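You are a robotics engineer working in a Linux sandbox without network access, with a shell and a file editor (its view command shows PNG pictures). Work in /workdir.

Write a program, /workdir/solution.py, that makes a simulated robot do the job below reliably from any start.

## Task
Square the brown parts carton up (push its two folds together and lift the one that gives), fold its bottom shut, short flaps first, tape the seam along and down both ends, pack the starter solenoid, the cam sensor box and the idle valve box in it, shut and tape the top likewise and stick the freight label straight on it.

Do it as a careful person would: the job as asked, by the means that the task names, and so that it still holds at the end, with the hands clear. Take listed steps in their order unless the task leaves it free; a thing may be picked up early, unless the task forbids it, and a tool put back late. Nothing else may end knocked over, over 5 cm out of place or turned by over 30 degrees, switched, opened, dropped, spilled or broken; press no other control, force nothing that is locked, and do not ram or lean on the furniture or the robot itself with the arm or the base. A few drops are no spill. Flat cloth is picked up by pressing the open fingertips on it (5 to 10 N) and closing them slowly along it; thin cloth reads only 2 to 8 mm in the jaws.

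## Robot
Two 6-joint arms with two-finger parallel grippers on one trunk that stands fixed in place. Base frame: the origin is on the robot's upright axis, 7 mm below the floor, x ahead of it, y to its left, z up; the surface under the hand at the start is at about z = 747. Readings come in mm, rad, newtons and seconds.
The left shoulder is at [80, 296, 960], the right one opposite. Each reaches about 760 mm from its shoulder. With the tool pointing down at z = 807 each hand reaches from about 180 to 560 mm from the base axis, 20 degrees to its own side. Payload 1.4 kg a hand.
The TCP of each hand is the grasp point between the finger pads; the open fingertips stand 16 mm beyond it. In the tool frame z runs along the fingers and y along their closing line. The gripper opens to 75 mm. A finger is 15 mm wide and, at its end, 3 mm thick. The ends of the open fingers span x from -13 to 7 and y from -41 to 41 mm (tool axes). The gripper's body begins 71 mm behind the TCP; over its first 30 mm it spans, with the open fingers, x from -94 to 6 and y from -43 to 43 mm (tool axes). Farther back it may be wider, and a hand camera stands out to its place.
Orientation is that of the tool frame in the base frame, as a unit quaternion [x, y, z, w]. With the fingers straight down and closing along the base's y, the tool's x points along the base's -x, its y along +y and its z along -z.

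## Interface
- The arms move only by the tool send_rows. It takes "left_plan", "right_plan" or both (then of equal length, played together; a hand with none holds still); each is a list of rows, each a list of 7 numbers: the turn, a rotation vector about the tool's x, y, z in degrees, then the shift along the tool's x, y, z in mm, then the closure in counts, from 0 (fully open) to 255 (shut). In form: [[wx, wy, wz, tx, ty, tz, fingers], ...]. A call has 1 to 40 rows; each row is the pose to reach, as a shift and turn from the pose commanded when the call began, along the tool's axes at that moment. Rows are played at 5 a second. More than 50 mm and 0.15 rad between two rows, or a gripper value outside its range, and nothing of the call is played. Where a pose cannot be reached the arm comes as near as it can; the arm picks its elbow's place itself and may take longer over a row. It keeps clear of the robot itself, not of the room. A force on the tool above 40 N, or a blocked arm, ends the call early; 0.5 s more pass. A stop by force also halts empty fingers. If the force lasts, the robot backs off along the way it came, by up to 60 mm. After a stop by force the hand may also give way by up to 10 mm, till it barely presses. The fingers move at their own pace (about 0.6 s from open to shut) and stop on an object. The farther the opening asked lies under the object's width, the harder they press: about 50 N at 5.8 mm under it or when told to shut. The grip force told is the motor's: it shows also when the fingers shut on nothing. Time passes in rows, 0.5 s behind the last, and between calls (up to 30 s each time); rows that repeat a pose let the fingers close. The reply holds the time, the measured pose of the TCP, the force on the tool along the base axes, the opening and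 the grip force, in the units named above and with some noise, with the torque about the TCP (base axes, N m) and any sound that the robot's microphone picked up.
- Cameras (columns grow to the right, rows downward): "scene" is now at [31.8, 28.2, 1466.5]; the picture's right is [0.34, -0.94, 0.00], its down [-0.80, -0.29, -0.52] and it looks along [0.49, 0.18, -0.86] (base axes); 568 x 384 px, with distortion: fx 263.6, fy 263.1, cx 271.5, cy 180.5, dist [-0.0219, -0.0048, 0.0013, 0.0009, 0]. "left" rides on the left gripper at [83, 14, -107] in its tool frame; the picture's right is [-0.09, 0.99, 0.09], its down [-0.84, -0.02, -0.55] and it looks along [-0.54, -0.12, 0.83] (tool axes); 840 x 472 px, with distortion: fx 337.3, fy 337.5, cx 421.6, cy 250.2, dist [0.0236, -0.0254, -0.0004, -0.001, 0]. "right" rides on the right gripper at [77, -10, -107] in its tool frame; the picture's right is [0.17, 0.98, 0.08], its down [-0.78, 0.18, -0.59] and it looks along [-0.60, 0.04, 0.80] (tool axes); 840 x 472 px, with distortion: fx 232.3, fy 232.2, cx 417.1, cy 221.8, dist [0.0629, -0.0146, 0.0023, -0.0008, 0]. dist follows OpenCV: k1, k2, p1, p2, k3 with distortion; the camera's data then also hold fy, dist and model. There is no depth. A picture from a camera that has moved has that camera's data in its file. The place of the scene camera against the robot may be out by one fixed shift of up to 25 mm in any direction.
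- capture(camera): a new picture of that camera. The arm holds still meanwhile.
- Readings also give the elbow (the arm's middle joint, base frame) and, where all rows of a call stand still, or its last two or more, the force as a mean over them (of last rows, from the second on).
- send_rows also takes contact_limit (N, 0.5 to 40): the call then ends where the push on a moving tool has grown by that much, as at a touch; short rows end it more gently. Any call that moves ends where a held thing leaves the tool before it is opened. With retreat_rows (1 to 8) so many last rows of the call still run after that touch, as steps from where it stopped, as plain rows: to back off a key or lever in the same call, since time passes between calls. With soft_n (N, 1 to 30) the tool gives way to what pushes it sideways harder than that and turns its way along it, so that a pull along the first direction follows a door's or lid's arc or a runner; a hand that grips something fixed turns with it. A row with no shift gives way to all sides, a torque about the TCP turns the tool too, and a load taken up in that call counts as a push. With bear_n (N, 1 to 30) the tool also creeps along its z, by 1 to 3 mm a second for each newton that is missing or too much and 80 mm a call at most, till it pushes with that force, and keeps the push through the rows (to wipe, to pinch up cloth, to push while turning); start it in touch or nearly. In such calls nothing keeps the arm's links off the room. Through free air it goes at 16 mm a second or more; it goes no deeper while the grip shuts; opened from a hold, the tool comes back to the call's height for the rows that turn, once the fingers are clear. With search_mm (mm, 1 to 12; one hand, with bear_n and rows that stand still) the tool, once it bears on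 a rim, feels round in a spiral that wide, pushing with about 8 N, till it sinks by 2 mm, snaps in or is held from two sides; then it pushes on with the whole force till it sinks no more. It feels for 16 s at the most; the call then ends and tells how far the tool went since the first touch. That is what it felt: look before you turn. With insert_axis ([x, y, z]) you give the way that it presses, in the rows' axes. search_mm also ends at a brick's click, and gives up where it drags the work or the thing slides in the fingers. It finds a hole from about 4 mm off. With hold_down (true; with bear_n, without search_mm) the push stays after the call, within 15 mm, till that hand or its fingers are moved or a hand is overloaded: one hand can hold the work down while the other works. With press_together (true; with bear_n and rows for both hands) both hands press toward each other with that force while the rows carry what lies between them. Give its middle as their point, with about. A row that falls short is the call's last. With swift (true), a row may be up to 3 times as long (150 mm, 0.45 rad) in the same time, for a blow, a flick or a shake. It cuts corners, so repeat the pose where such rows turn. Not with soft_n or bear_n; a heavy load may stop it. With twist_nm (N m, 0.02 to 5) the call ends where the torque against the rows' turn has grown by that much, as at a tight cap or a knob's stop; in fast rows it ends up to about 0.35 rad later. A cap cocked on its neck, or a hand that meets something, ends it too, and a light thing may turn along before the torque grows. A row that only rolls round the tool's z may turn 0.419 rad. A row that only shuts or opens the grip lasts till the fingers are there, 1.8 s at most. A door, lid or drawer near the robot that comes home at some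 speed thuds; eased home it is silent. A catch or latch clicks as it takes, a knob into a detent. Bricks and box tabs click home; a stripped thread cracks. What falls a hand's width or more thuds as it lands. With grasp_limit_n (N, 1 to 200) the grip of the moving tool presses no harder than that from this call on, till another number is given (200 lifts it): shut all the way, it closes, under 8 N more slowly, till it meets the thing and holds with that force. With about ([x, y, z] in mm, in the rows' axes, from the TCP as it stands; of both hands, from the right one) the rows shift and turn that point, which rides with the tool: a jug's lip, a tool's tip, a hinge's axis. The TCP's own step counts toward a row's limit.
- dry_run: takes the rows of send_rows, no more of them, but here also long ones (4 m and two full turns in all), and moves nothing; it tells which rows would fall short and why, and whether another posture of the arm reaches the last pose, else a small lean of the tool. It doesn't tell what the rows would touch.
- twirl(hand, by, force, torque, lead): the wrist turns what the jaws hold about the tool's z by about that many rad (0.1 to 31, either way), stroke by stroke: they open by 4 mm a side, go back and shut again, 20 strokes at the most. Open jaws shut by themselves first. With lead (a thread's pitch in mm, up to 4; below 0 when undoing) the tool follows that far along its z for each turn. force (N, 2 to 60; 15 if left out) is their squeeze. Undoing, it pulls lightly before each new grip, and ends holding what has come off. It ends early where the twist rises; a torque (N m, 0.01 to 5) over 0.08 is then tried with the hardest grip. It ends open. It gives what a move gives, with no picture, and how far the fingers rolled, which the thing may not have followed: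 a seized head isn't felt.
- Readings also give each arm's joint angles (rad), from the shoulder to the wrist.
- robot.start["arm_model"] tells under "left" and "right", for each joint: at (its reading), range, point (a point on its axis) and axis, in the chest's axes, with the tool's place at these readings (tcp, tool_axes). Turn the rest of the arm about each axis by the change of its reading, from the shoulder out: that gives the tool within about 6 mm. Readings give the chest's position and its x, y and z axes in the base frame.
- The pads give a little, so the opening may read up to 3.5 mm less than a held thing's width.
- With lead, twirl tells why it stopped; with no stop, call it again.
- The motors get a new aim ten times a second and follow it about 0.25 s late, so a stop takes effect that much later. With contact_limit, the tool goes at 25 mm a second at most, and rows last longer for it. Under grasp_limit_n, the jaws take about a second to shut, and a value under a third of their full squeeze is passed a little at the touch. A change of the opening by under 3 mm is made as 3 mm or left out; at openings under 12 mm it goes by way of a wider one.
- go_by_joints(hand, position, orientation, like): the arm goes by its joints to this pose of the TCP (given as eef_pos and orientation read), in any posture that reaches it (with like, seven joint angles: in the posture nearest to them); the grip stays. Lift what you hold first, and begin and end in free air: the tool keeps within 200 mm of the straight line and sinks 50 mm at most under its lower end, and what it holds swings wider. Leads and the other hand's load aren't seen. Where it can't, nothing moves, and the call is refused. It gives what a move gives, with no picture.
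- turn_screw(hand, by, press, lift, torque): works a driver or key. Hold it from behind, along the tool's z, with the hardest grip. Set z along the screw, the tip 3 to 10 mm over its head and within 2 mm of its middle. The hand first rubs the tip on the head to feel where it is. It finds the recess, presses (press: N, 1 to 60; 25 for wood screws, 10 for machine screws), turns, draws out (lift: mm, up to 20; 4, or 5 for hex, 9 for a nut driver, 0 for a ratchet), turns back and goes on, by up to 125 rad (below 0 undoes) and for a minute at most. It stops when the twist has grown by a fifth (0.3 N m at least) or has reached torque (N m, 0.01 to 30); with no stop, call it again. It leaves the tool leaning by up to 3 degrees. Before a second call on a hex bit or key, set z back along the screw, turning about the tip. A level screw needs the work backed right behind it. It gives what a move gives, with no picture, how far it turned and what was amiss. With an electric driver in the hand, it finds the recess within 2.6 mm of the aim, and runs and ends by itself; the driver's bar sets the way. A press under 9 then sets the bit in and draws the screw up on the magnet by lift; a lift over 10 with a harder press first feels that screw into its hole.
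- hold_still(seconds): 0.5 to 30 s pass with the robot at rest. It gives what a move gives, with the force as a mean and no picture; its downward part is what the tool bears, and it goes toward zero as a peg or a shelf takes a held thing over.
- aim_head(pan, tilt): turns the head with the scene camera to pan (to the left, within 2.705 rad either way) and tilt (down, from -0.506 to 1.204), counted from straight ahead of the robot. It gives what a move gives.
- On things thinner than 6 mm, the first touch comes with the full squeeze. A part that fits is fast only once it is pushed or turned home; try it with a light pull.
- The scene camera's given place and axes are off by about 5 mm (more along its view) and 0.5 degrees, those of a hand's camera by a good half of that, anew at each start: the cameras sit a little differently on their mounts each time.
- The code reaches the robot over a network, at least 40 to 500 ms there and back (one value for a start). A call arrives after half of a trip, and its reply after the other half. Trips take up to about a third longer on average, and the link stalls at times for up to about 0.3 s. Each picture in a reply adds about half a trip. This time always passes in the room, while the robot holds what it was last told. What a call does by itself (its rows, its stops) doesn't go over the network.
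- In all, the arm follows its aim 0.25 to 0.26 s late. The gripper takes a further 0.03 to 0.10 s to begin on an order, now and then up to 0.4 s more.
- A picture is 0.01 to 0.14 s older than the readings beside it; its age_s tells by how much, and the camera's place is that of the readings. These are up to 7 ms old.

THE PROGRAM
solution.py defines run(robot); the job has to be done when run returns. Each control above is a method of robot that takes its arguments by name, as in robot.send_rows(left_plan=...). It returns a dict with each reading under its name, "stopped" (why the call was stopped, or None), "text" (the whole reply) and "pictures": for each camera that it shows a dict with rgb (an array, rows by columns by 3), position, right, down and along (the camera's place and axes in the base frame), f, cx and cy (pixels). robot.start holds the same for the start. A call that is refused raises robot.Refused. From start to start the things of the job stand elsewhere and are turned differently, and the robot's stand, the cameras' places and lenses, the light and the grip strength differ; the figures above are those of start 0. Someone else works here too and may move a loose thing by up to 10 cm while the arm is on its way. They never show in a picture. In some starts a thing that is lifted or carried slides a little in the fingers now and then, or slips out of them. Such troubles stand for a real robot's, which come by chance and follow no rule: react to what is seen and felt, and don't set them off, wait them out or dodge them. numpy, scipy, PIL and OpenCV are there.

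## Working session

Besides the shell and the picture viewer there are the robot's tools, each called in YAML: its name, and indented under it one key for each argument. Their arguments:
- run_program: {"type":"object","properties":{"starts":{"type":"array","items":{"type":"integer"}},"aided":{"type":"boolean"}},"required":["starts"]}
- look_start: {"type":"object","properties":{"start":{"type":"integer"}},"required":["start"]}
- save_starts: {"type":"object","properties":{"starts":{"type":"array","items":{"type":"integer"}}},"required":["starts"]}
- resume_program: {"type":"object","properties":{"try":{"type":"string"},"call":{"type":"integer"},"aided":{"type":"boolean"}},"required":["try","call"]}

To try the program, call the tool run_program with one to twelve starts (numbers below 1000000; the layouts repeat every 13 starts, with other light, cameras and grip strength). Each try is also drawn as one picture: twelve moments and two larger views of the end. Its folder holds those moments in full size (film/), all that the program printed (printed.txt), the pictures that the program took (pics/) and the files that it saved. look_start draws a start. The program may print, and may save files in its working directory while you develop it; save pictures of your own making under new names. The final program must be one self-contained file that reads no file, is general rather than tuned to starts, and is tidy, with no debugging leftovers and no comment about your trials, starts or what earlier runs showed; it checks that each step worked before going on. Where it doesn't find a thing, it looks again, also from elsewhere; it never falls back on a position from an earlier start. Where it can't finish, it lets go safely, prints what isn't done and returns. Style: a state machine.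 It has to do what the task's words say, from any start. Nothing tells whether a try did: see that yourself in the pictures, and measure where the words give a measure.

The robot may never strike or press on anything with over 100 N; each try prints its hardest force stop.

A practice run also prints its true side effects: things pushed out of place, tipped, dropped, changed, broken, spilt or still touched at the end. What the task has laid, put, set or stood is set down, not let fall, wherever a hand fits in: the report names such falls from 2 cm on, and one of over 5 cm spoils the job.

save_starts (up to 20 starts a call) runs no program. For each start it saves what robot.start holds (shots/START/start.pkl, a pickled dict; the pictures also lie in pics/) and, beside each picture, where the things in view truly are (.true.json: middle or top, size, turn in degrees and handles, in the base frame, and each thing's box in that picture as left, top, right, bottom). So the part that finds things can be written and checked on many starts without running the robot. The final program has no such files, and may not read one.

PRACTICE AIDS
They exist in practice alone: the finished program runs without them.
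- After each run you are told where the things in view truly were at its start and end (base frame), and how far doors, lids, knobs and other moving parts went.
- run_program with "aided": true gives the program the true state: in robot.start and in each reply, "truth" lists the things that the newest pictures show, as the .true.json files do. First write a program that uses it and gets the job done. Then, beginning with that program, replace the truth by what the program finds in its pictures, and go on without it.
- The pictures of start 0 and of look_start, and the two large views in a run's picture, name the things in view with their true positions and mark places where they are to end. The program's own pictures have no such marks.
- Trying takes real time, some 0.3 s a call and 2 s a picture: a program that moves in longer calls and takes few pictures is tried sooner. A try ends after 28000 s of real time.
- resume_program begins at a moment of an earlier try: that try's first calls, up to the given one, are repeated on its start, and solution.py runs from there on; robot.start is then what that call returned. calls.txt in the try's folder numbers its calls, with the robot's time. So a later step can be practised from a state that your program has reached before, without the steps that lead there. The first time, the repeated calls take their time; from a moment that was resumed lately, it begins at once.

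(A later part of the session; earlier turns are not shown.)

```bash
cd /workdir; wc -l dev/*.py | tail -80; cat b; cat dev/lib0.py dev/vis0.py dev/rig.py
```

```text
     7 dev/build.py
    97 dev/calib.py
    87 dev/clamp.py
    73 dev/devlib.py
    61 dev/dv.py
    33 dev/e1.py
    37 dev/e10.py
    18 dev/e11a.py
    14 dev/e12.py
    27 dev/e13.py
    24 dev/e14.py
    23 dev/e14b.py
    24 dev/e15.py
     5 dev/e16.py
    10 dev/e17.py
    17 dev/e18.py
    15 dev/e19.py
    45 dev/e2.py
     9 dev/e20.py
    13 dev/e21.py
    12 dev/e22.py
    18 dev/e23.py
    22 dev/e24.py
     3 dev/e25.py
    15 dev/e26.py
    20 dev/e27.py
    32 dev/e28.py
     5 dev/e29.py
    42 dev/e3.py
    19 dev/e30.py
    28 dev/e31.py
    11 dev/e32.py
     4 dev/e33.py
     4 dev/e34.py
    19 dev/e35.py
    17 dev/e36.py
    13 dev/e37.py
     9 dev/e38.py
    20 dev/e4.py
    25 dev/e5.py
     5 dev/e6.py
     7 dev/e7.py
    32 dev/e8.py
    22 dev/e9.py
    11 dev/faces.py
    25 dev/fake.py
    37 dev/fitcal.py
    20 dev/fitkin.py
   205 dev/gun.py
   217 dev/job.py
   141 dev/lib0.py
    84 dev/model.py
    17 dev/mont.py
    25 dev/off.py
    74 dev/pack.py
    77 dev/plan.py
   199 dev/rig.py
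   135 dev/see.py
    91 dev/top.py
    15 dev/tp.py
    53 dev/vis0.py
  2469 total
#!/bin/bash
cd /workdir; python3 dev/build.py "$@" && [ -n "$2" ] && python3 dev/fake.py
import math
import numpy as np
import cv2
from scipy.spatial.transform import Rotation as Rot

X, Y, UP = np.eye(3)
HANDS = ("left", "right")
SIDE = {"left": 1.0, "right": -1.0}
JOINT_LO = np.array([-2.58309, -1.53589, 0.03491, -1.53589, 0.03491, -2.05949])
JOINT_HI = np.array([3.01942, 2.05949, 3.05433, 1.53589, 3.10669, 2.05949])
SHOULDER_Z, UPPER, FORE, FORE_BEND = 960.0, 264.0, math.hypot(245, 60), math.atan2(60, 245)
WRIST, TOOL_Z, TOOL_X = 74.0, 166.3, 44.0


def vec(*a):
    return np.array(a, float)


def unit(v):
    v = np.asarray(v, float)
    return v / np.linalg.norm(v)


def sind(deg):
    return np.sin(np.radians(deg))


def cosd(deg):
    return np.cos(np.radians(deg))


def heading(v):
    return math.degrees(math.atan2(v[1], v[0]))


def wrap(deg, period=360.0):
    return (deg + period / 2) % period - period / 2


def pose(p, R=np.eye(3)):
    p = np.asarray(p, float)
    T = np.zeros(np.broadcast_shapes(p.shape[:-1], R.shape[:-2]) + (4, 4))
    T[..., :3, :3], T[..., :3, 3], T[..., 3, 3] = R, p, 1
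    return T


def frame(z, y):
    z = unit(z)
    y = np.asarray(y, float)
    y = unit(y - z * (y @ z))
    return np.column_stack([np.cross(y, z), y, z])


def rot(axis, deg):
    x, y, z = unit(axis)
    W = np.array([[0, -z, y], [z, 0, -x], [-y, x, 0]])
    deg = np.asarray(deg, float)[..., None, None]
    return np.eye(3) + sind(deg) * W + (1 - cosd(deg)) * (W @ W)


def turn(axis, deg):
    return pose(np.zeros(3), rot(axis, deg))


def inv(T):
    return pose(-T[:3, :3].T @ T[:3, 3], T[:3, :3].T)


def apply(T, p):
    return np.asarray(p, float) @ T[:3, :3].T + T[:3, 3]


def rotvec(R):
    return Rot.from_matrix(R).as_rotvec()


def blend(A, B, s):
    part = Rot.from_rotvec(s * rotvec(A[:3, :3].T @ B[:3, :3])).as_matrix()
    return pose(A[:3, 3] + s * (B[:3, 3] - A[:3, 3]), A[:3, :3] @ part)


def links(hand, q):
    """Shoulder, elbow, the two wrist points, the wrist's axis and the tool's pose, for one posture or many."""
    s, q = SIDE[hand], np.moveaxis(np.degrees(q), -1, 0)
    R = rot(UP, -s * q[0])
    shoulder = vec(60, 300 * s, SHOULDER_Z) + R @ vec(20, 0, 0)
    elbow = shoulder + R @ rot(Y, q[1]) @ vec(0, 0, UPPER)
    pitch = elbow + R @ rot(Y, q[1] + q[2] - 90) @ vec(245, 0, 60)
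    R = R @ rot(Y, q[1] + q[2] + q[3] - 180)
    wrist, axis = pitch + R @ vec(0, 0, -WRIST), R @ X
    R = R @ rot(X, s * (q[4] - 90)) @ rot(UP, s * q[5]) * vec(-1, 1, -1)
    return shoulder, elbow, pitch, wrist, axis, pose(wrist + R @ vec(TOOL_X, 0, TOOL_Z), R)


def fk(hand, q):
    return links(hand, q)[-1]


def ik(hand, T, offsets=0.0):
    """Joint readings for one tool pose or many, and how far (rad) they stay inside their ranges."""
    s, R = SIDE[hand], T[..., :3, :3]
    w = T[..., :3, 3] - R @ vec(TOOL_X, 0, TOOL_Z) - vec(60, 300 * s, SHOULDER_Z)
    azimuth = np.arctan2(w[..., 1], w[..., 0])
    R = rot(UP, -np.degrees(azimuth)) @ R
    pitch = np.arctan2(-R[..., 0, 2], -R[..., 2, 2])
    side = np.arcsin(np.clip(R[..., 1, 2], -1, 1))
    R = rot(X, -np.degrees(side)) @ rot(Y, -np.degrees(pitch)) @ R
    roll = np.arctan2(-R[..., 0, 1], R[..., 1, 1])
    r = np.hypot(w[..., 0], w[..., 1]) - 20 + WRIST * np.sin(pitch)
    h = w[..., 2] + WRIST * np.cos(pitch)
    d = np.hypot(r, h)
    bend = np.arccos(np.clip((d * d - UPPER ** 2 - FORE ** 2) / (2 * UPPER * FORE), -1, 1))
    q2 = np.arctan2(r, h) - np.arctan2(FORE * np.sin(bend), UPPER + FORE * np.cos(bend))
    q3 = bend + FORE_BEND
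    q = np.stack([-s * azimuth, q2, q3, pitch + np.pi - q2 - q3, np.pi / 2 + s * side, s * roll], -1) - offsets
    return q, np.minimum(np.minimum(q - JOINT_LO, JOINT_HI - q).min(-1), (UPPER + FORE - 4 - d) / 100)


def pose_of(reading, hand):
    return pose(reading[hand + "_eef_pos"], Rot.from_quat(reading[hand + "_orientation"]).as_matrix())


def joint_axes(hand, q):
    """A point on each joint's axis, the axes, and the tool's pose."""
    s = SIDE[hand]
    shoulder, elbow, pitch, wrist, swing, T = links(hand, q)
    across = vec(math.sin(s * q[0]), math.cos(q[0]), 0)
    points = np.array([vec(60, 300 * s, SHOULDER_Z), shoulder, elbow, pitch, wrist, wrist])
    return points, np.array([-s * UP, across, across, across, s * swing, -s * T[:3, 2]]), T


def torques(hand, q, force, at=None, moment=(0, 0, 0)):
    """Joint torques (N m) that put a force (N) on the point `at`, the TCP if none is given."""
    points, axes, T = joint_axes(hand, q)
    arm = (T[:3, 3] if at is None else at) - points
    return np.sum(axes * (np.cross(arm / 1000, force) + moment), 1)


def small_pose(x):
    """A pose from a shift (mm) and a rotation vector (degrees)."""
    return pose(x[:3], cv2.Rodrigues(np.radians(x[3:6]))[0])
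class View:
    """A picture with its lens and its place."""

    def __init__(self, pic):
        self.rgb = np.ascontiguousarray(pic["rgb"])
        self.K = np.array([[pic["f"], 0, pic["cx"]], [0, pic.get("fy", pic["f"]), pic["cy"]], [0, 0, 1.0]])
        self.dist = np.array(pic.get("dist", np.zeros(5)), float)
        u, _, vt = np.linalg.svd(np.column_stack([pic["right"], pic["down"], pic["along"]]))
        self.T = pose(pic["position"], u @ vt)
        self.h, self.w = self.rgb.shape[:2]
        r = np.linspace(0, 2.6, 131)
        slope = 1 + 3 * self.dist[0] * r ** 2 + 5 * self.dist[1] * r ** 4 + 7 * self.dist[4] * r ** 6
        self.reach = r[np.minimum.accumulate(slope) > 0.35][-1]

    def project(self, points, T=None):
        c = apply(inv(self.T if T is None else T), points)
        z = np.maximum(c[..., 2], 1e-3)
        x, y = c[..., 0] / z, c[..., 1] / z
        k1, k2, p1, p2, k3 = self.dist
        r2 = np.minimum(x * x + y * y, self.reach ** 2)
        g = 1 + r2 * (k1 + r2 * (k2 + r2 * k3))
        u = x * g + 2 * p1 * x * y + p2 * (r2 + 2 * x * x)
        v = y * g + p1 * (r2 + 2 * y * y) + 2 * p2 * x * y
        out = np.stack([self.K[0, 0] * u + self.K[0, 2], self.K[1, 1] * v + self.K[1, 2]], -1)
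        return np.where((x * x + y * y > self.reach ** 2)[..., None], -1e4, out)

    def rays(self, pixels):
        px = np.asarray(pixels, float)
        xy = cv2.undistortPoints(px.reshape(-1, 1, 2), self.K, self.dist).reshape(px.shape)
        return np.concatenate([xy, np.ones(px.shape[:-1] + (1,))], -1) @ self.T[:3, :3].T

    def on_level(self, pixels, z):
        d = self.rays(pixels)
        return self.T[:3, 3] + d * ((z - self.T[2, 3]) / d[..., 2:])

    def sample(self, points, image=None):
        px = self.project(points).astype(np.float32)
        return cv2.remap(self.rgb if image is None else image, px[..., 0], px[..., 1], cv2.INTER_LINEAR)


def refine(residuals, x, spread, rounds=6, prior=None, soft=1.0):
    """Robust Gauss-Newton; `spread` is how far each unknown is expected to lie from `prior`."""
    x, spread = np.array(x, float), np.asarray(spread, float)
    prior = np.zeros(len(x)) if prior is None else np.array(prior, float)
    for _ in range(rounds):
        r = residuals(x)
        J = np.column_stack([(residuals(x + 1e-3 * e) - r) / 1e-3 for e in np.diag(spread)])
        w = 1 / (1 + (r / max(soft, 1.5 * np.median(np.abs(r)))) ** 2)
        step = np.linalg.solve(J.T @ (J * w[:, None]) + np.eye(len(x)), J.T @ (w * r) + (x - prior) / spread)
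        x -= step * spread
        if np.abs(step).max() < 2e-3:
            break
    return x
class Failed(Exception):
    """A step of the job cannot be finished."""


OPEN, SHUT = 0, 255
STIFFNESS = vec(80, 80, 80, 10, 10, 10)
PARK = vec(-1.15, 0.2, 1.5, 1.35, 1.57, -0.6)


def closure(width):
    return 255 * (1 - min(max(width, 0.0), 75.0) / 75.0)


def apart(A, B):
    """How far two poses lie apart in mm, a turn counting as its arc at a third of a metre."""
    return max(np.linalg.norm(A[:3, 3] - B[:3, 3]), 330 * np.linalg.norm(rotvec(A[:3, :3].T @ B[:3, :3])))


def tip_at(point, R, tip=(0, 0, 16)):
    """The tool pose that puts a point of the tool, by default the fingertips, at `point`."""
    return pose(point - R @ np.asarray(tip, float), R)


def pushing(T, force, at=None):
    arm = np.zeros(3) if at is None else (at - T[:3, 3]) / 1000
    return T, np.r_[force, np.cross(arm, force)]


class Arm:
    """One arm: its calibration (joint offsets, base and camera mount) and its last command."""

    def __init__(self, hand, start):
        self.hand = hand
        self.error = np.zeros(18)
        self.command = pose_of(start, hand)
        self.mount = inv(self.command) @ View(start["pictures"][hand]).T
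        self.grip = OPEN
        self.load = np.zeros(6)
        self.lead = np.zeros(6)
        self.take()

    def take(self, balls=np.zeros((0, 4)), weight=0.0, middle=np.zeros(3)):
        """Notes what the hand holds: balls round it, its weight and its centre of mass, in the tool's axes."""
        self.held, self.weight, self.middle = balls, weight, middle

    def lead_for(self, q, load=np.zeros(6)):
        """How far the soft joints' command has to lead for the hand to bear what it holds and to exert `load`."""
        torque = (torques(self.hand, q, load[:3], moment=load[3:])
                  + torques(self.hand, q, self.weight * UP, apply(fk(self.hand, q), self.middle)))
        return np.clip(q + torque / STIFFNESS, JOINT_LO, JOINT_HI) - q

    def base(self, error):
        foot = pose([60, 300 * SIDE[self.hand], SHOULDER_Z - 40])
        return foot @ small_pose(error[6:12]) @ inv(foot)

    def tool(self, q, error=None):
        error = self.error if error is None else error
        return self.base(error) @ fk(self.hand, q + np.radians(error[:6]))

    def camera(self, q, error=None):
        error = self.error if error is None else error
        return self.tool(q, error) @ self.mount @ small_pose(error[12:])

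    def joints(self, T):
        return ik(self.hand, inv(self.base(self.error)) @ T, np.radians(self.error[:6]))

    def aim(self):
        return self.tool(ik(self.hand, self.command)[0] - self.lead)


class Rig:
    """Moves both arms in calibrated coordinates and takes calibrated pictures."""

    def __init__(self, robot):
        self.robot = robot
        self.reading = robot.start
        self.arms = {h: Arm(h, robot.start) for h in HANDS}
        self.scene_error = np.zeros(6)
        self.table = 742.0
        self.room = {}
        self.heard = []

    def joints(self, hand):
        return ik(hand, pose_of(self.reading, hand))[0]

    def tool(self, hand):
        return self.arms[hand].tool(self.joints(hand))

    def aim(self, hand):
        return self.arms[hand].aim()

    def force(self, hand):
        return np.array(self.reading.get(hand + "_mean force", self.reading[hand + "_ft_force"]), float)

    def opening(self, hand):
        return self.reading[hand + "_opening"]

    def margin(self, hand, T):
        return self.arms[hand].joints(T)[1]

    def raw_view(self, camera):
        return View(self.robot.capture(camera=camera)["pictures"][camera])

    def scene_pose(self, T, error):
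        return pose(T[:3, 3] + error[:3], small_pose(error)[:3, :3] @ T[:3, :3])

    def look(self, camera="scene"):
        view = self.raw_view(camera)
        if camera == "scene":
            view.T = self.scene_pose(view.T, self.scene_error)
        else:
            arm = self.arms[camera]
            view.T = arm.camera(ik(camera, view.T @ inv(arm.mount))[0])
        return view

    def in_short_rows(self, paths):
        rows = [{h: ik(h, self.arms[h].command)[0] for h in paths}]
        for goal in zip(*paths.values()):
            last, goal = rows[-1], dict(zip(paths, goal))
            length = max(apart(fk(h, last[h]), fk(h, goal[h])) for h in paths)
            count = 1 if length < 47 else math.ceil(length / 35)
            rows += [{h: last[h] + (goal[h] - last[h]) * k / count for h in paths} for k in range(1, count + 1)]
        return {h: [row[h] for row in rows[1:]] for h in paths}

    def play(self, paths, grips=None, **options):
        """Plays lists of joint readings, one a row; returns why the robot stopped, if it did."""
        for hand, grip in (grips or {}).items():
            self.arms[hand].grip = grip
        paths, self.heard = self.in_short_rows(paths), []
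        count = len(next(iter(paths.values())))
        size = math.ceil(count / math.ceil(count / 40))
        for first in range(0, count, size):
            plans = {}
            for hand, path in paths.items():
                arm = self.arms[hand]
                steps = [inv(arm.command) @ fk(hand, q) for q in path[first:first + size]]
                plans[hand + "_plan"] = [
                    [*np.degrees(rotvec(D[:3, :3])).tolist(), *D[:3, 3].tolist(), float(arm.grip)] for D in steps]
            self.reading = self.robot.send_rows(**plans, **options)
            self.heard += [sound for line in self.reading["text"].splitlines() if line.startswith("heard:")
                           for sound in line[6:].replace(",", " ").split()]
            stopped = self.reading["stopped"] or "out of reach" in self.reading["text"] and "out of reach"
            for hand, path in paths.items():
                arm = self.arms[hand]
                arm.command = fk(hand, path[first:first + size][-1])
                if stopped:
                    arm.command = pose_of(self.reading, hand)
                    arm.load, arm.lead = np.zeros(6), arm.lead_for(self.joints(hand))
            if stopped:
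                return stopped
        return None

    def move(self, speed=150.0, rest=1, grips=None, options=None, **ways):
        """Straight lines through each hand's tool poses, in step. A pose may come with the push to exert there."""
        ways = {h: [k if isinstance(k, tuple) else (k, np.zeros(6)) for k in (w if isinstance(w, list) else [w])]
                for h, w in ways.items()}
        last = {h: (self.aim(h), self.arms[h].load) for h in ways}
        paths, leads = {h: [] for h in ways}, {}
        for k in range(max(map(len, ways.values()))):
            goal = {h: w[min(k, len(w) - 1)] for h, w in ways.items()}
            length = max(apart(last[h][0], goal[h][0]) + 6 * np.linalg.norm((goal[h][1] - last[h][1])[:3])
                         + 30 * np.linalg.norm((goal[h][1] - last[h][1])[3:]) for h in ways)
            count = max(1, math.ceil(length / (speed / 5)))
            for h in ways:
                for s in np.arange(1, count + 1) / count:
                    T, load = blend(last[h][0], goal[h][0], s), (1 - s) * last[h][1] + s * goal[h][1]
                    q, margin = self.arms[h].joints(T)
                    if margin < -0.03:
                        raise Failed(f"the {h} hand cannot reach {np.round(T[:3, 3])} {np.round(q, 2)}")
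                    leads[h] = self.arms[h].lead_for(q, load)
                    paths[h].append(q + leads[h])
            last = goal
        for h in ways:
            self.arms[h].load, self.arms[h].lead = last[h][1], leads[h]
        return self.play({h: p + p[-1:] * rest for h, p in paths.items()}, grips, **(options or {}))

    def swing(self, rest=1, grips=None, step=44.0, **goals):
        """Joint-space moves through the joint readings or tool poses given for each hand."""
        paths = {}
        for hand, way in goals.items():
            arm = self.arms[hand]
            last, paths[hand] = ik(hand, arm.command)[0], []
            for goal in [way] if isinstance(way, np.ndarray) else way:
                if goal.ndim == 2:
                    goal, margin = arm.joints(goal)
                    if margin < -0.03:
                        raise Failed(f"a pose is out of the {hand} hand's reach")
                arm.load, arm.lead = np.zeros(6), arm.lead_for(goal)
                goal = goal + arm.lead
                probe = [fk(hand, q) for q in np.linspace(last, goal, 13)]
                rate = max(apart(a, b) for a, b in zip(probe, probe[1:]))
                paths[hand] += list(np.linspace(last, goal, max(1, math.ceil(12 * rate / step)) + 1)[1:])
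                last = goal
        count = max(map(len, paths.values())) + rest
        return self.play({h: p + p[-1:] * (count - len(p)) for h, p in paths.items()}, grips)

    def grip(self, rows=4, options=None, **grips):
        paths = {h: [ik(h, self.arms[h].command)[0]] * rows for h in grips}
        return self.play(paths, grips, **(options or {}))
```

```bash
cd /workdir; cat dev/calib.py dev/model.py dev/plan.py
```

```text
SURVEY = np.array([[-0.4, 0.0, 1.7, 1.3, 1.3, -1.2], [0.6, 0.3, 1.9, 0.8, 2.3, -1.6], [0.5, 0.2, 1.8, 0.9, 1.4, -1.0],
                   [0.3, 0.5, 1.1, 1.2, 1.4, -0.9], [0.1, 0.1, 1.9, 0.5, 1.7, 0.0], [0.3, 0.65, 1.1, 1.4, 2.0, 1.1],
                   [0.0, 0.85, 1.1, 1.4, 0.9, 1.2], [0.5, -0.3, 2.1, 0.8, 1.8, 1.6], [-0.4, 0.5, 1.75, 0.6, 0.9, 1.6],
                   [-0.4, 0.35, 1.95, 1.0, 0.8, 1.0]])
ARM_SPREAD = np.r_[2, 2, 2, 4, 3, 5, 10, 10, 6, 0.7, 0.7, 0.2, 3, 3, 3, 0.4, 0.4, 0.4]
SCENE_SPREAD = np.r_[14, 14, 14, 0.6, 0.6, 0.6, 12]


def level_grid(x0, x1, y0, y1, z, step):
    """Points of a level plane, laid out like a map seen from the robot."""
    x, y = np.meshgrid(np.arange(x1, x0, -step), np.arange(y1, y0, -step), indexing="ij")
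    return np.dstack([x, y, np.full(x.shape, z)]).astype(float)


def bench_texture(view, grid):
    grey = np.log(cv2.cvtColor(view.rgb, cv2.COLOR_RGB2GRAY).astype(np.float32) + 10)
    top = view.sample(grid, np.dstack([grey, np.ones_like(grey)]))
    band = cv2.GaussianBlur(top[..., 0], (0, 0), 1.0) - cv2.GaussianBlur(top[..., 0], (0, 0), 5.0)
    return np.clip(band, -0.1, 0.1), cv2.erode((top[..., 1] > 0.99).astype(np.uint8), np.ones((9, 9))) > 0


def patch_matches(view, texture, bare, grid, reach, least):
    """Where patches of the bench, as a hand camera sees them, lie in the scene camera's map."""
    half, step = 12, grid[0, 0, 0] - grid[1, 0, 0]
    seen, valid = bench_texture(view, grid)
    padded = cv2.copyMakeBorder(texture, reach, reach, reach, reach, cv2.BORDER_CONSTANT)
    pairs = []
    for i in range(half, grid.shape[0] - half, half):
        for j in range(half, grid.shape[1] - half, half):
            if unit(grid[i, j] - view.T[:3, 3])[2] > -0.4 or not valid[i - half:i + half, j - half:j + half].all():
                continue
            m = cv2.matchTemplate(padded[i - half:i + half + 2 * reach, j - half:j + half + 2 * reach],
                                  seen[i - half:i + half, j - half:j + half], cv2.TM_CCOEFF_NORMED)
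            _, best, _, (b, a) = cv2.minMaxLoc(m)
            row, col = i + a - reach, j + b - reach
            if best < least or not (0 < a < 2 * reach and 0 < b < 2 * reach):
                continue
            if 0 <= row < bare.shape[0] and 0 <= col < bare.shape[1] and bare[row, col]:
                da = 0.5 * (m[a - 1, b] - m[a + 1, b]) / (m[a - 1, b] - 2 * best + m[a + 1, b] - 1e-9)
                db = 0.5 * (m[a, b - 1] - m[a, b + 1]) / (m[a, b - 1] - 2 * best + m[a, b + 1] - 1e-9)
                pairs.append((grid[row, col] - step * vec(da, db, 0), grid[i, j]))
    return np.array(pairs).reshape(-1, 2, 3)


def register(view, texture, bare, grid):
    """Places a hand camera on the bench's pattern; gives the matched bench points and their pixels."""
    for reach, least, tolerance in ((35, 0.5, 5.0), (6, 0.65, 2.0), (3, 0.7, 1.3)):
        pairs = patch_matches(view, texture, bare, grid, reach, least)
        if len(pairs) < 15:
            return None
        _, good = cv2.findHomography(pairs[:, 1, :2], pairs[:, 0, :2], cv2.RANSAC, tolerance, maxIters=5000)
        if good is None or good.sum() < 15:
            return None
        pairs = pairs[good.ravel() > 0]
        points, pixels, T = pairs[:, 0], view.project(pairs[:, 1]), view.T
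        x = refine(lambda x: (view.project(points, T @ small_pose(x)) - pixels).ravel(),
                   np.zeros(6), [30, 30, 30, 8, 8, 8])
        view.T = T @ small_pose(x)
    keep = np.linspace(0, len(points) - 1, min(len(points), 60)).astype(int)
    return (points[keep], pixels[keep]) if len(points) >= 25 else None


def calibrate(rig):
    """Fits both arms, the scene camera and the bench's height to one another. Gives each arm's misfits in pixels."""
    scene = rig.raw_view("scene")
    grid = level_grid(160, 860, -700, 560, rig.table, 2.0)
    texture, bare = bench_texture(scene, grid)
    tint = np.log(cv2.GaussianBlur(scene.sample(grid), (0, 0), 3).astype(np.float32) + 8)
    tint = tint[..., 0] - tint[..., 2]
    bare &= cv2.erode((np.abs(tint - np.median(tint[bare])) < 0.25).astype(np.uint8), np.ones((17, 17))) > 0
    shots = []
    for hand, arm in rig.arms.items():
        for q in SURVEY:
            rig.swing(rest=4, **{hand: q})
            view = rig.raw_view(hand)
            joints = ik(hand, view.T @ inv(arm.mount))[0]
            found = register(view, texture, bare, grid)
            if found:
                shots.append((hand, joints, view, found[0] - scene.T[:3, 3], found[1]))
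        rig.swing(rest=0, **{hand: PARK})

    def misfits(x):
        eye, turn = scene.T[:3, 3] + x[:3], small_pose(x)[:3, :3]
        for hand, joints, view, rays, pixels in shots:
            rays = rays @ turn.T
            points = eye + rays * ((rig.table + x[6] - eye[2]) / rays[:, 2:])
            error = x[7:25] if hand == "left" else x[25:]
            yield (view.project(points, rig.arms[hand].camera(joints, error)) - pixels).ravel()

    if not shots:
        return {h: [] for h in HANDS}
    x = refine(lambda x: 0.4 * np.concatenate(list(misfits(x))), np.zeros(43),
               np.r_[SCENE_SPREAD, ARM_SPREAD, ARM_SPREAD], rounds=10, soft=0.4)
    left = [float(np.sqrt(np.mean(m ** 2))) for m in misfits(x)]
    rig.scene_error, rig.table = x[:6], rig.table + x[6]
    rig.arms["left"].error, rig.arms["right"].error = x[7:25], x[25:]
    return {h: [m for m, shot in zip(left, shots) if shot[0] == h] for h in HANDS}
FINGER_BALLS = np.array([[-1, 1, 12, 4], [2, 2, 2, 5], [-10, 2, 2, 5], [-20, 3, -8, 5], [0, 4, -14, 7], [-16, 5, -20, 7],
                         [-32, 5, -22, 6], [-2, 8, -35, 9], [-25, 8, -37, 10], [-48, 8, -39, 9], [-5, 12, -54, 12],
                         [-35, 12, -55, 12], [-62, 12, -56, 12], [-88, 12, -59, 10]], float)
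BODY_BALLS = np.array([[x, y, -76, 17] for x in (-10, -44, -78) for y in (-35, 0, 35)]
                      + [[-44, 0, z, 30] for z in (-105, -140, -175)]
                      + [[x, 0, -126, 9] for x in (0, 20, 40, 60)] + [[86, 0, -122, 24]], float)
LENGTH, WIDTH, HEIGHT, FLAP, CARD = 230.0, 160.0, 101.0, 80.0, 3.5


def hand_balls(width):
    """Balls (x, y, z, radius in the tool's axes) that fill out a hand opened to `width`."""
    finger = FINGER_BALLS + [0, width / 2, 0, 0]
    return np.vstack([finger, finger * [1, -1, 1, 1], BODY_BALLS])


def moved(T, balls):
    centres = balls[:, :3] @ np.swapaxes(T[..., :3, :3], -1, -2) + T[..., None, :3, 3]
    return np.concatenate([centres, np.broadcast_to(balls[:, 3:], centres.shape[:-1] + (1,))], -1)


def arm_balls(arm, q, tool_balls):
    """Balls round an arm and its hand, in the base frame, for one posture or many."""
    shoulder, elbow, pitch, wrist, axis, T = links(arm.hand, q + np.radians(arm.error[:6]))
    centres = [elbow + s * (pitch - elbow) for s in np.linspace(0, 1, 6)]
    centres += [(shoulder + elbow) / 2, wrist + 62 * axis]
    base = arm.base(arm.error)
    centres = apply(base, np.stack(centres, -2))
    radii = np.broadcast_to(vec(60, 65, 58, 50, 42, 42, 48, 40)[:, None], centres.shape[:-1] + (1,))
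    return np.concatenate([np.concatenate([centres, radii], -1), moved(base @ T, tool_balls)], -2)


def box_gap(balls, boxes):
    """The least distance between each set of balls and a list of boxes (pose, size)."""
    gap = np.full(balls.shape[:-2], 1e3)
    for T, size in boxes:
        d = np.abs(apply(inv(T), balls[..., :3])) - np.asarray(size) / 2
        d = np.sqrt((np.maximum(d, 0) ** 2).sum(-1)) + np.minimum(d.max(-1), 0)
        gap = np.minimum(gap, (d - balls[..., 3]).min(-1))
    return gap


def ball_gap(balls, others):
    a, b = balls[..., :3], others[..., :3]
    squares = (a * a).sum(-1)[..., None] + (b * b).sum(-1)[..., None, :] - 2 * a @ np.swapaxes(b, -1, -2)
    return (np.sqrt(np.maximum(squares, 0)) - balls[..., 3:] - others[..., None, :, 3]).min((-1, -2))


def wall(K, side, square=90.0):
    """A wall's middle, x pointing out of it. Sides 0 to 3: right end, back, left end, front."""
    across = WIDTH / 2 * vec(cosd(square), sind(square), 0)
    place = (LENGTH / 2 * X, across + 2 * Y, -LENGTH / 2 * X, -across - 2 * Y)[side]
    return K @ pose(place, rot(UP, 90 * side + (0 if side % 2 else square - 90)))


def hinge(K, side, end=1, square=90.0):
    """A flap's hinge: x points out of the wall, z along the unfolded flap."""
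    return wall(K, side, square) @ turn(X, 90 - 90 * end) @ pose([0, 0, HEIGHT / 2 - (0 if side % 2 else CARD)])


def carton_boxes(K, upper=(0, 0, 0, 0), lower=(0, 0, 0, 0), square=90.0):
    """The walls and flaps of the carton about its middle K (x along the seam), the flaps folded by those angles."""
    boxes = [(wall(K, side, square), (CARD, (WIDTH, LENGTH)[side % 2], HEIGHT)) for side in range(4)]
    return boxes + [(hinge(K, side, end, square) @ turn(Y, -angles[side]) @ pose([0, 0, FLAP / 2]),
                     (CARD, (WIDTH, LENGTH)[side % 2] - 6, FLAP))
                    for end, angles in ((1, upper), (-1, lower)) for side in range(4) if angles[side] is not None]


def lying(table, x, y, yaw, square):
    """The middle of a carton that lies on its front wall, whose middle is at x, y, the bottom toward the robot."""
    return (pose([x, y, table + CARD / 2], rot(UP, yaw) @ rot(X, 90))
            @ pose([WIDTH / 2 * cosd(square), WIDTH / 2 * sind(square) + 2, 0]))


class Carton:
    """The carton's middle K, the angle between its walls, and how far its bottom and top flaps are folded."""

    def __init__(self, K, square=90.0, bottom=(0, 0, 0, 0), top=(0, 0, 0, 0)):
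        self.K, self.square, self.bottom, self.top = K, square, np.array(bottom, float), np.array(top, float)

    def boxes(self, K=None):
        return carton_boxes(self.K if K is None else K, self.bottom, self.top, self.square)

    def shifted(self, x, y, yaw):
        return pose(self.K[:3, 3] + [x, y, 0], rot(UP, yaw) @ self.K[:3, :3])
OTHER = {"left": "right", "right": "left"}


def fixtures(table):
    """The bench, and the robot's own shelf and mast, as boxes."""
    return {"bench": [(pose([600, 0, table - 100]), (1200, 2400, 200))],
            "robot": [(pose([-50, 0, 800]), (400, 1000, 204)), (pose([-20, 0, 1200]), (140, 140, 700))]}


def tool_balls(arm, width=None):
    return np.vstack([hand_balls(75 * (1 - arm.grip / 255) if width is None else width), arm.held])


def clearance(rig, hand, q, skip=(), width=None):
    """How far the arm, at each of the postures q, stays from the room and from the other arm."""
    arm, other = rig.arms[hand], rig.arms[OTHER[hand]]
    balls = arm_balls(arm, q, tool_balls(arm, width))
    gap = box_gap(balls, [box for name, boxes in rig.room.items() if name not in skip for box in boxes])
    if "arm" in skip:
        return gap
    return np.minimum(gap, ball_gap(balls, arm_balls(other, rig.joints(other.hand), tool_balls(other))))


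def leeway(rig, hand, ways, skip=(), width=None):
    """For each way (a series of tool poses) the least room to spare: mm of clearance, or 0.01 rad in a joint."""
    q, margin = rig.arms[hand].joints(ways)
    spare = 100 * margin.min(-1)
    good = np.flatnonzero(spare > 0)
    for part in np.array_split(good, 1 + len(good) * q.shape[1] // 1500):
        if len(part):
            spare[part] = np.minimum(spare[part], clearance(rig, hand, q[part], skip, width).min(-1))
    return spare


def route(rig, hand, goal, skip, width):
    """Postures that lead the arm to `goal` clear of the room: straight if it can, else by one or two detours."""
    start = rig.joints(hand)
    ends = clearance(rig, hand, np.array([start, goal]), skip, width)
    share = np.linspace(0, 1, 25)[:, None]

    def spare(way):
        q = np.concatenate([a + share * (b - a) for a, b in zip([start] + way, way)])
        wanted = np.minimum(ends[0] - 3 + 25 * np.abs(q - start).max(1), ends[1] - 3 + 25 * np.abs(q - goal).max(1))
        return (clearance(rig, hand, q, skip, width) - np.minimum(wanted, 22)).min()

    best, chance = (spare([goal]), [goal]), np.random.default_rng(0)
    for k in range(1200):
        if best[0] >= 0:
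            break
        spread = min(0.12 + k / 400, 0.9)
        stops = [start + s * (goal - start) for s in ((0.5,), (0.1, 0.9))[k % 2]]
        way = [np.clip(q + spread * (chance.normal(size=6) * 0.7 - vec(0, 1, 0, 0, 0, 0)), JOINT_LO + 0.2,
                       JOINT_HI - 0.2) for q in stops] + [goal]
        best = max(best, (spare(way), way), key=lambda found: found[0])
    if best[0] < -8:
        raise Failed(f"the {hand} arm finds no clear way")
    return best[1]


def travel(rig, hand, goal, grip=None, skip=(), rest=1):
    """Takes a hand through free air to a tool pose or a posture."""
    arm = rig.arms[hand]
    if goal.ndim == 2:
        goal, margin = arm.joints(goal)
        if margin < -0.03:
            raise Failed(f"a pose is out of the {hand} hand's reach")
    grip = arm.grip if grip is None else grip
    way = route(rig, hand, goal, skip, 75 * (1 - grip / 255))
    return rig.swing(rest=rest, grips={hand: grip}, **{hand: way})


def attitudes(direction, spread, step=12.0, rolls=20):
    """Tool attitudes, at every roll, whose fingers point within `spread` degrees of a direction."""
    R = frame(direction, np.cross(direction, [0.31, 0.17, 0.9]) + 1e-3 * Y)
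    leans = [rot(rot(UP, a) @ X, lean) for lean in np.arange(0, spread + 1e-6, step)
             for a in np.linspace(0, 360, max(1, round(360 * sind(lean) / step)), endpoint=False)]
    return (R @ np.array(leans)[:, None] @ rot(UP, np.arange(0, 360, rolls))).reshape(-1, 3, 3)
```

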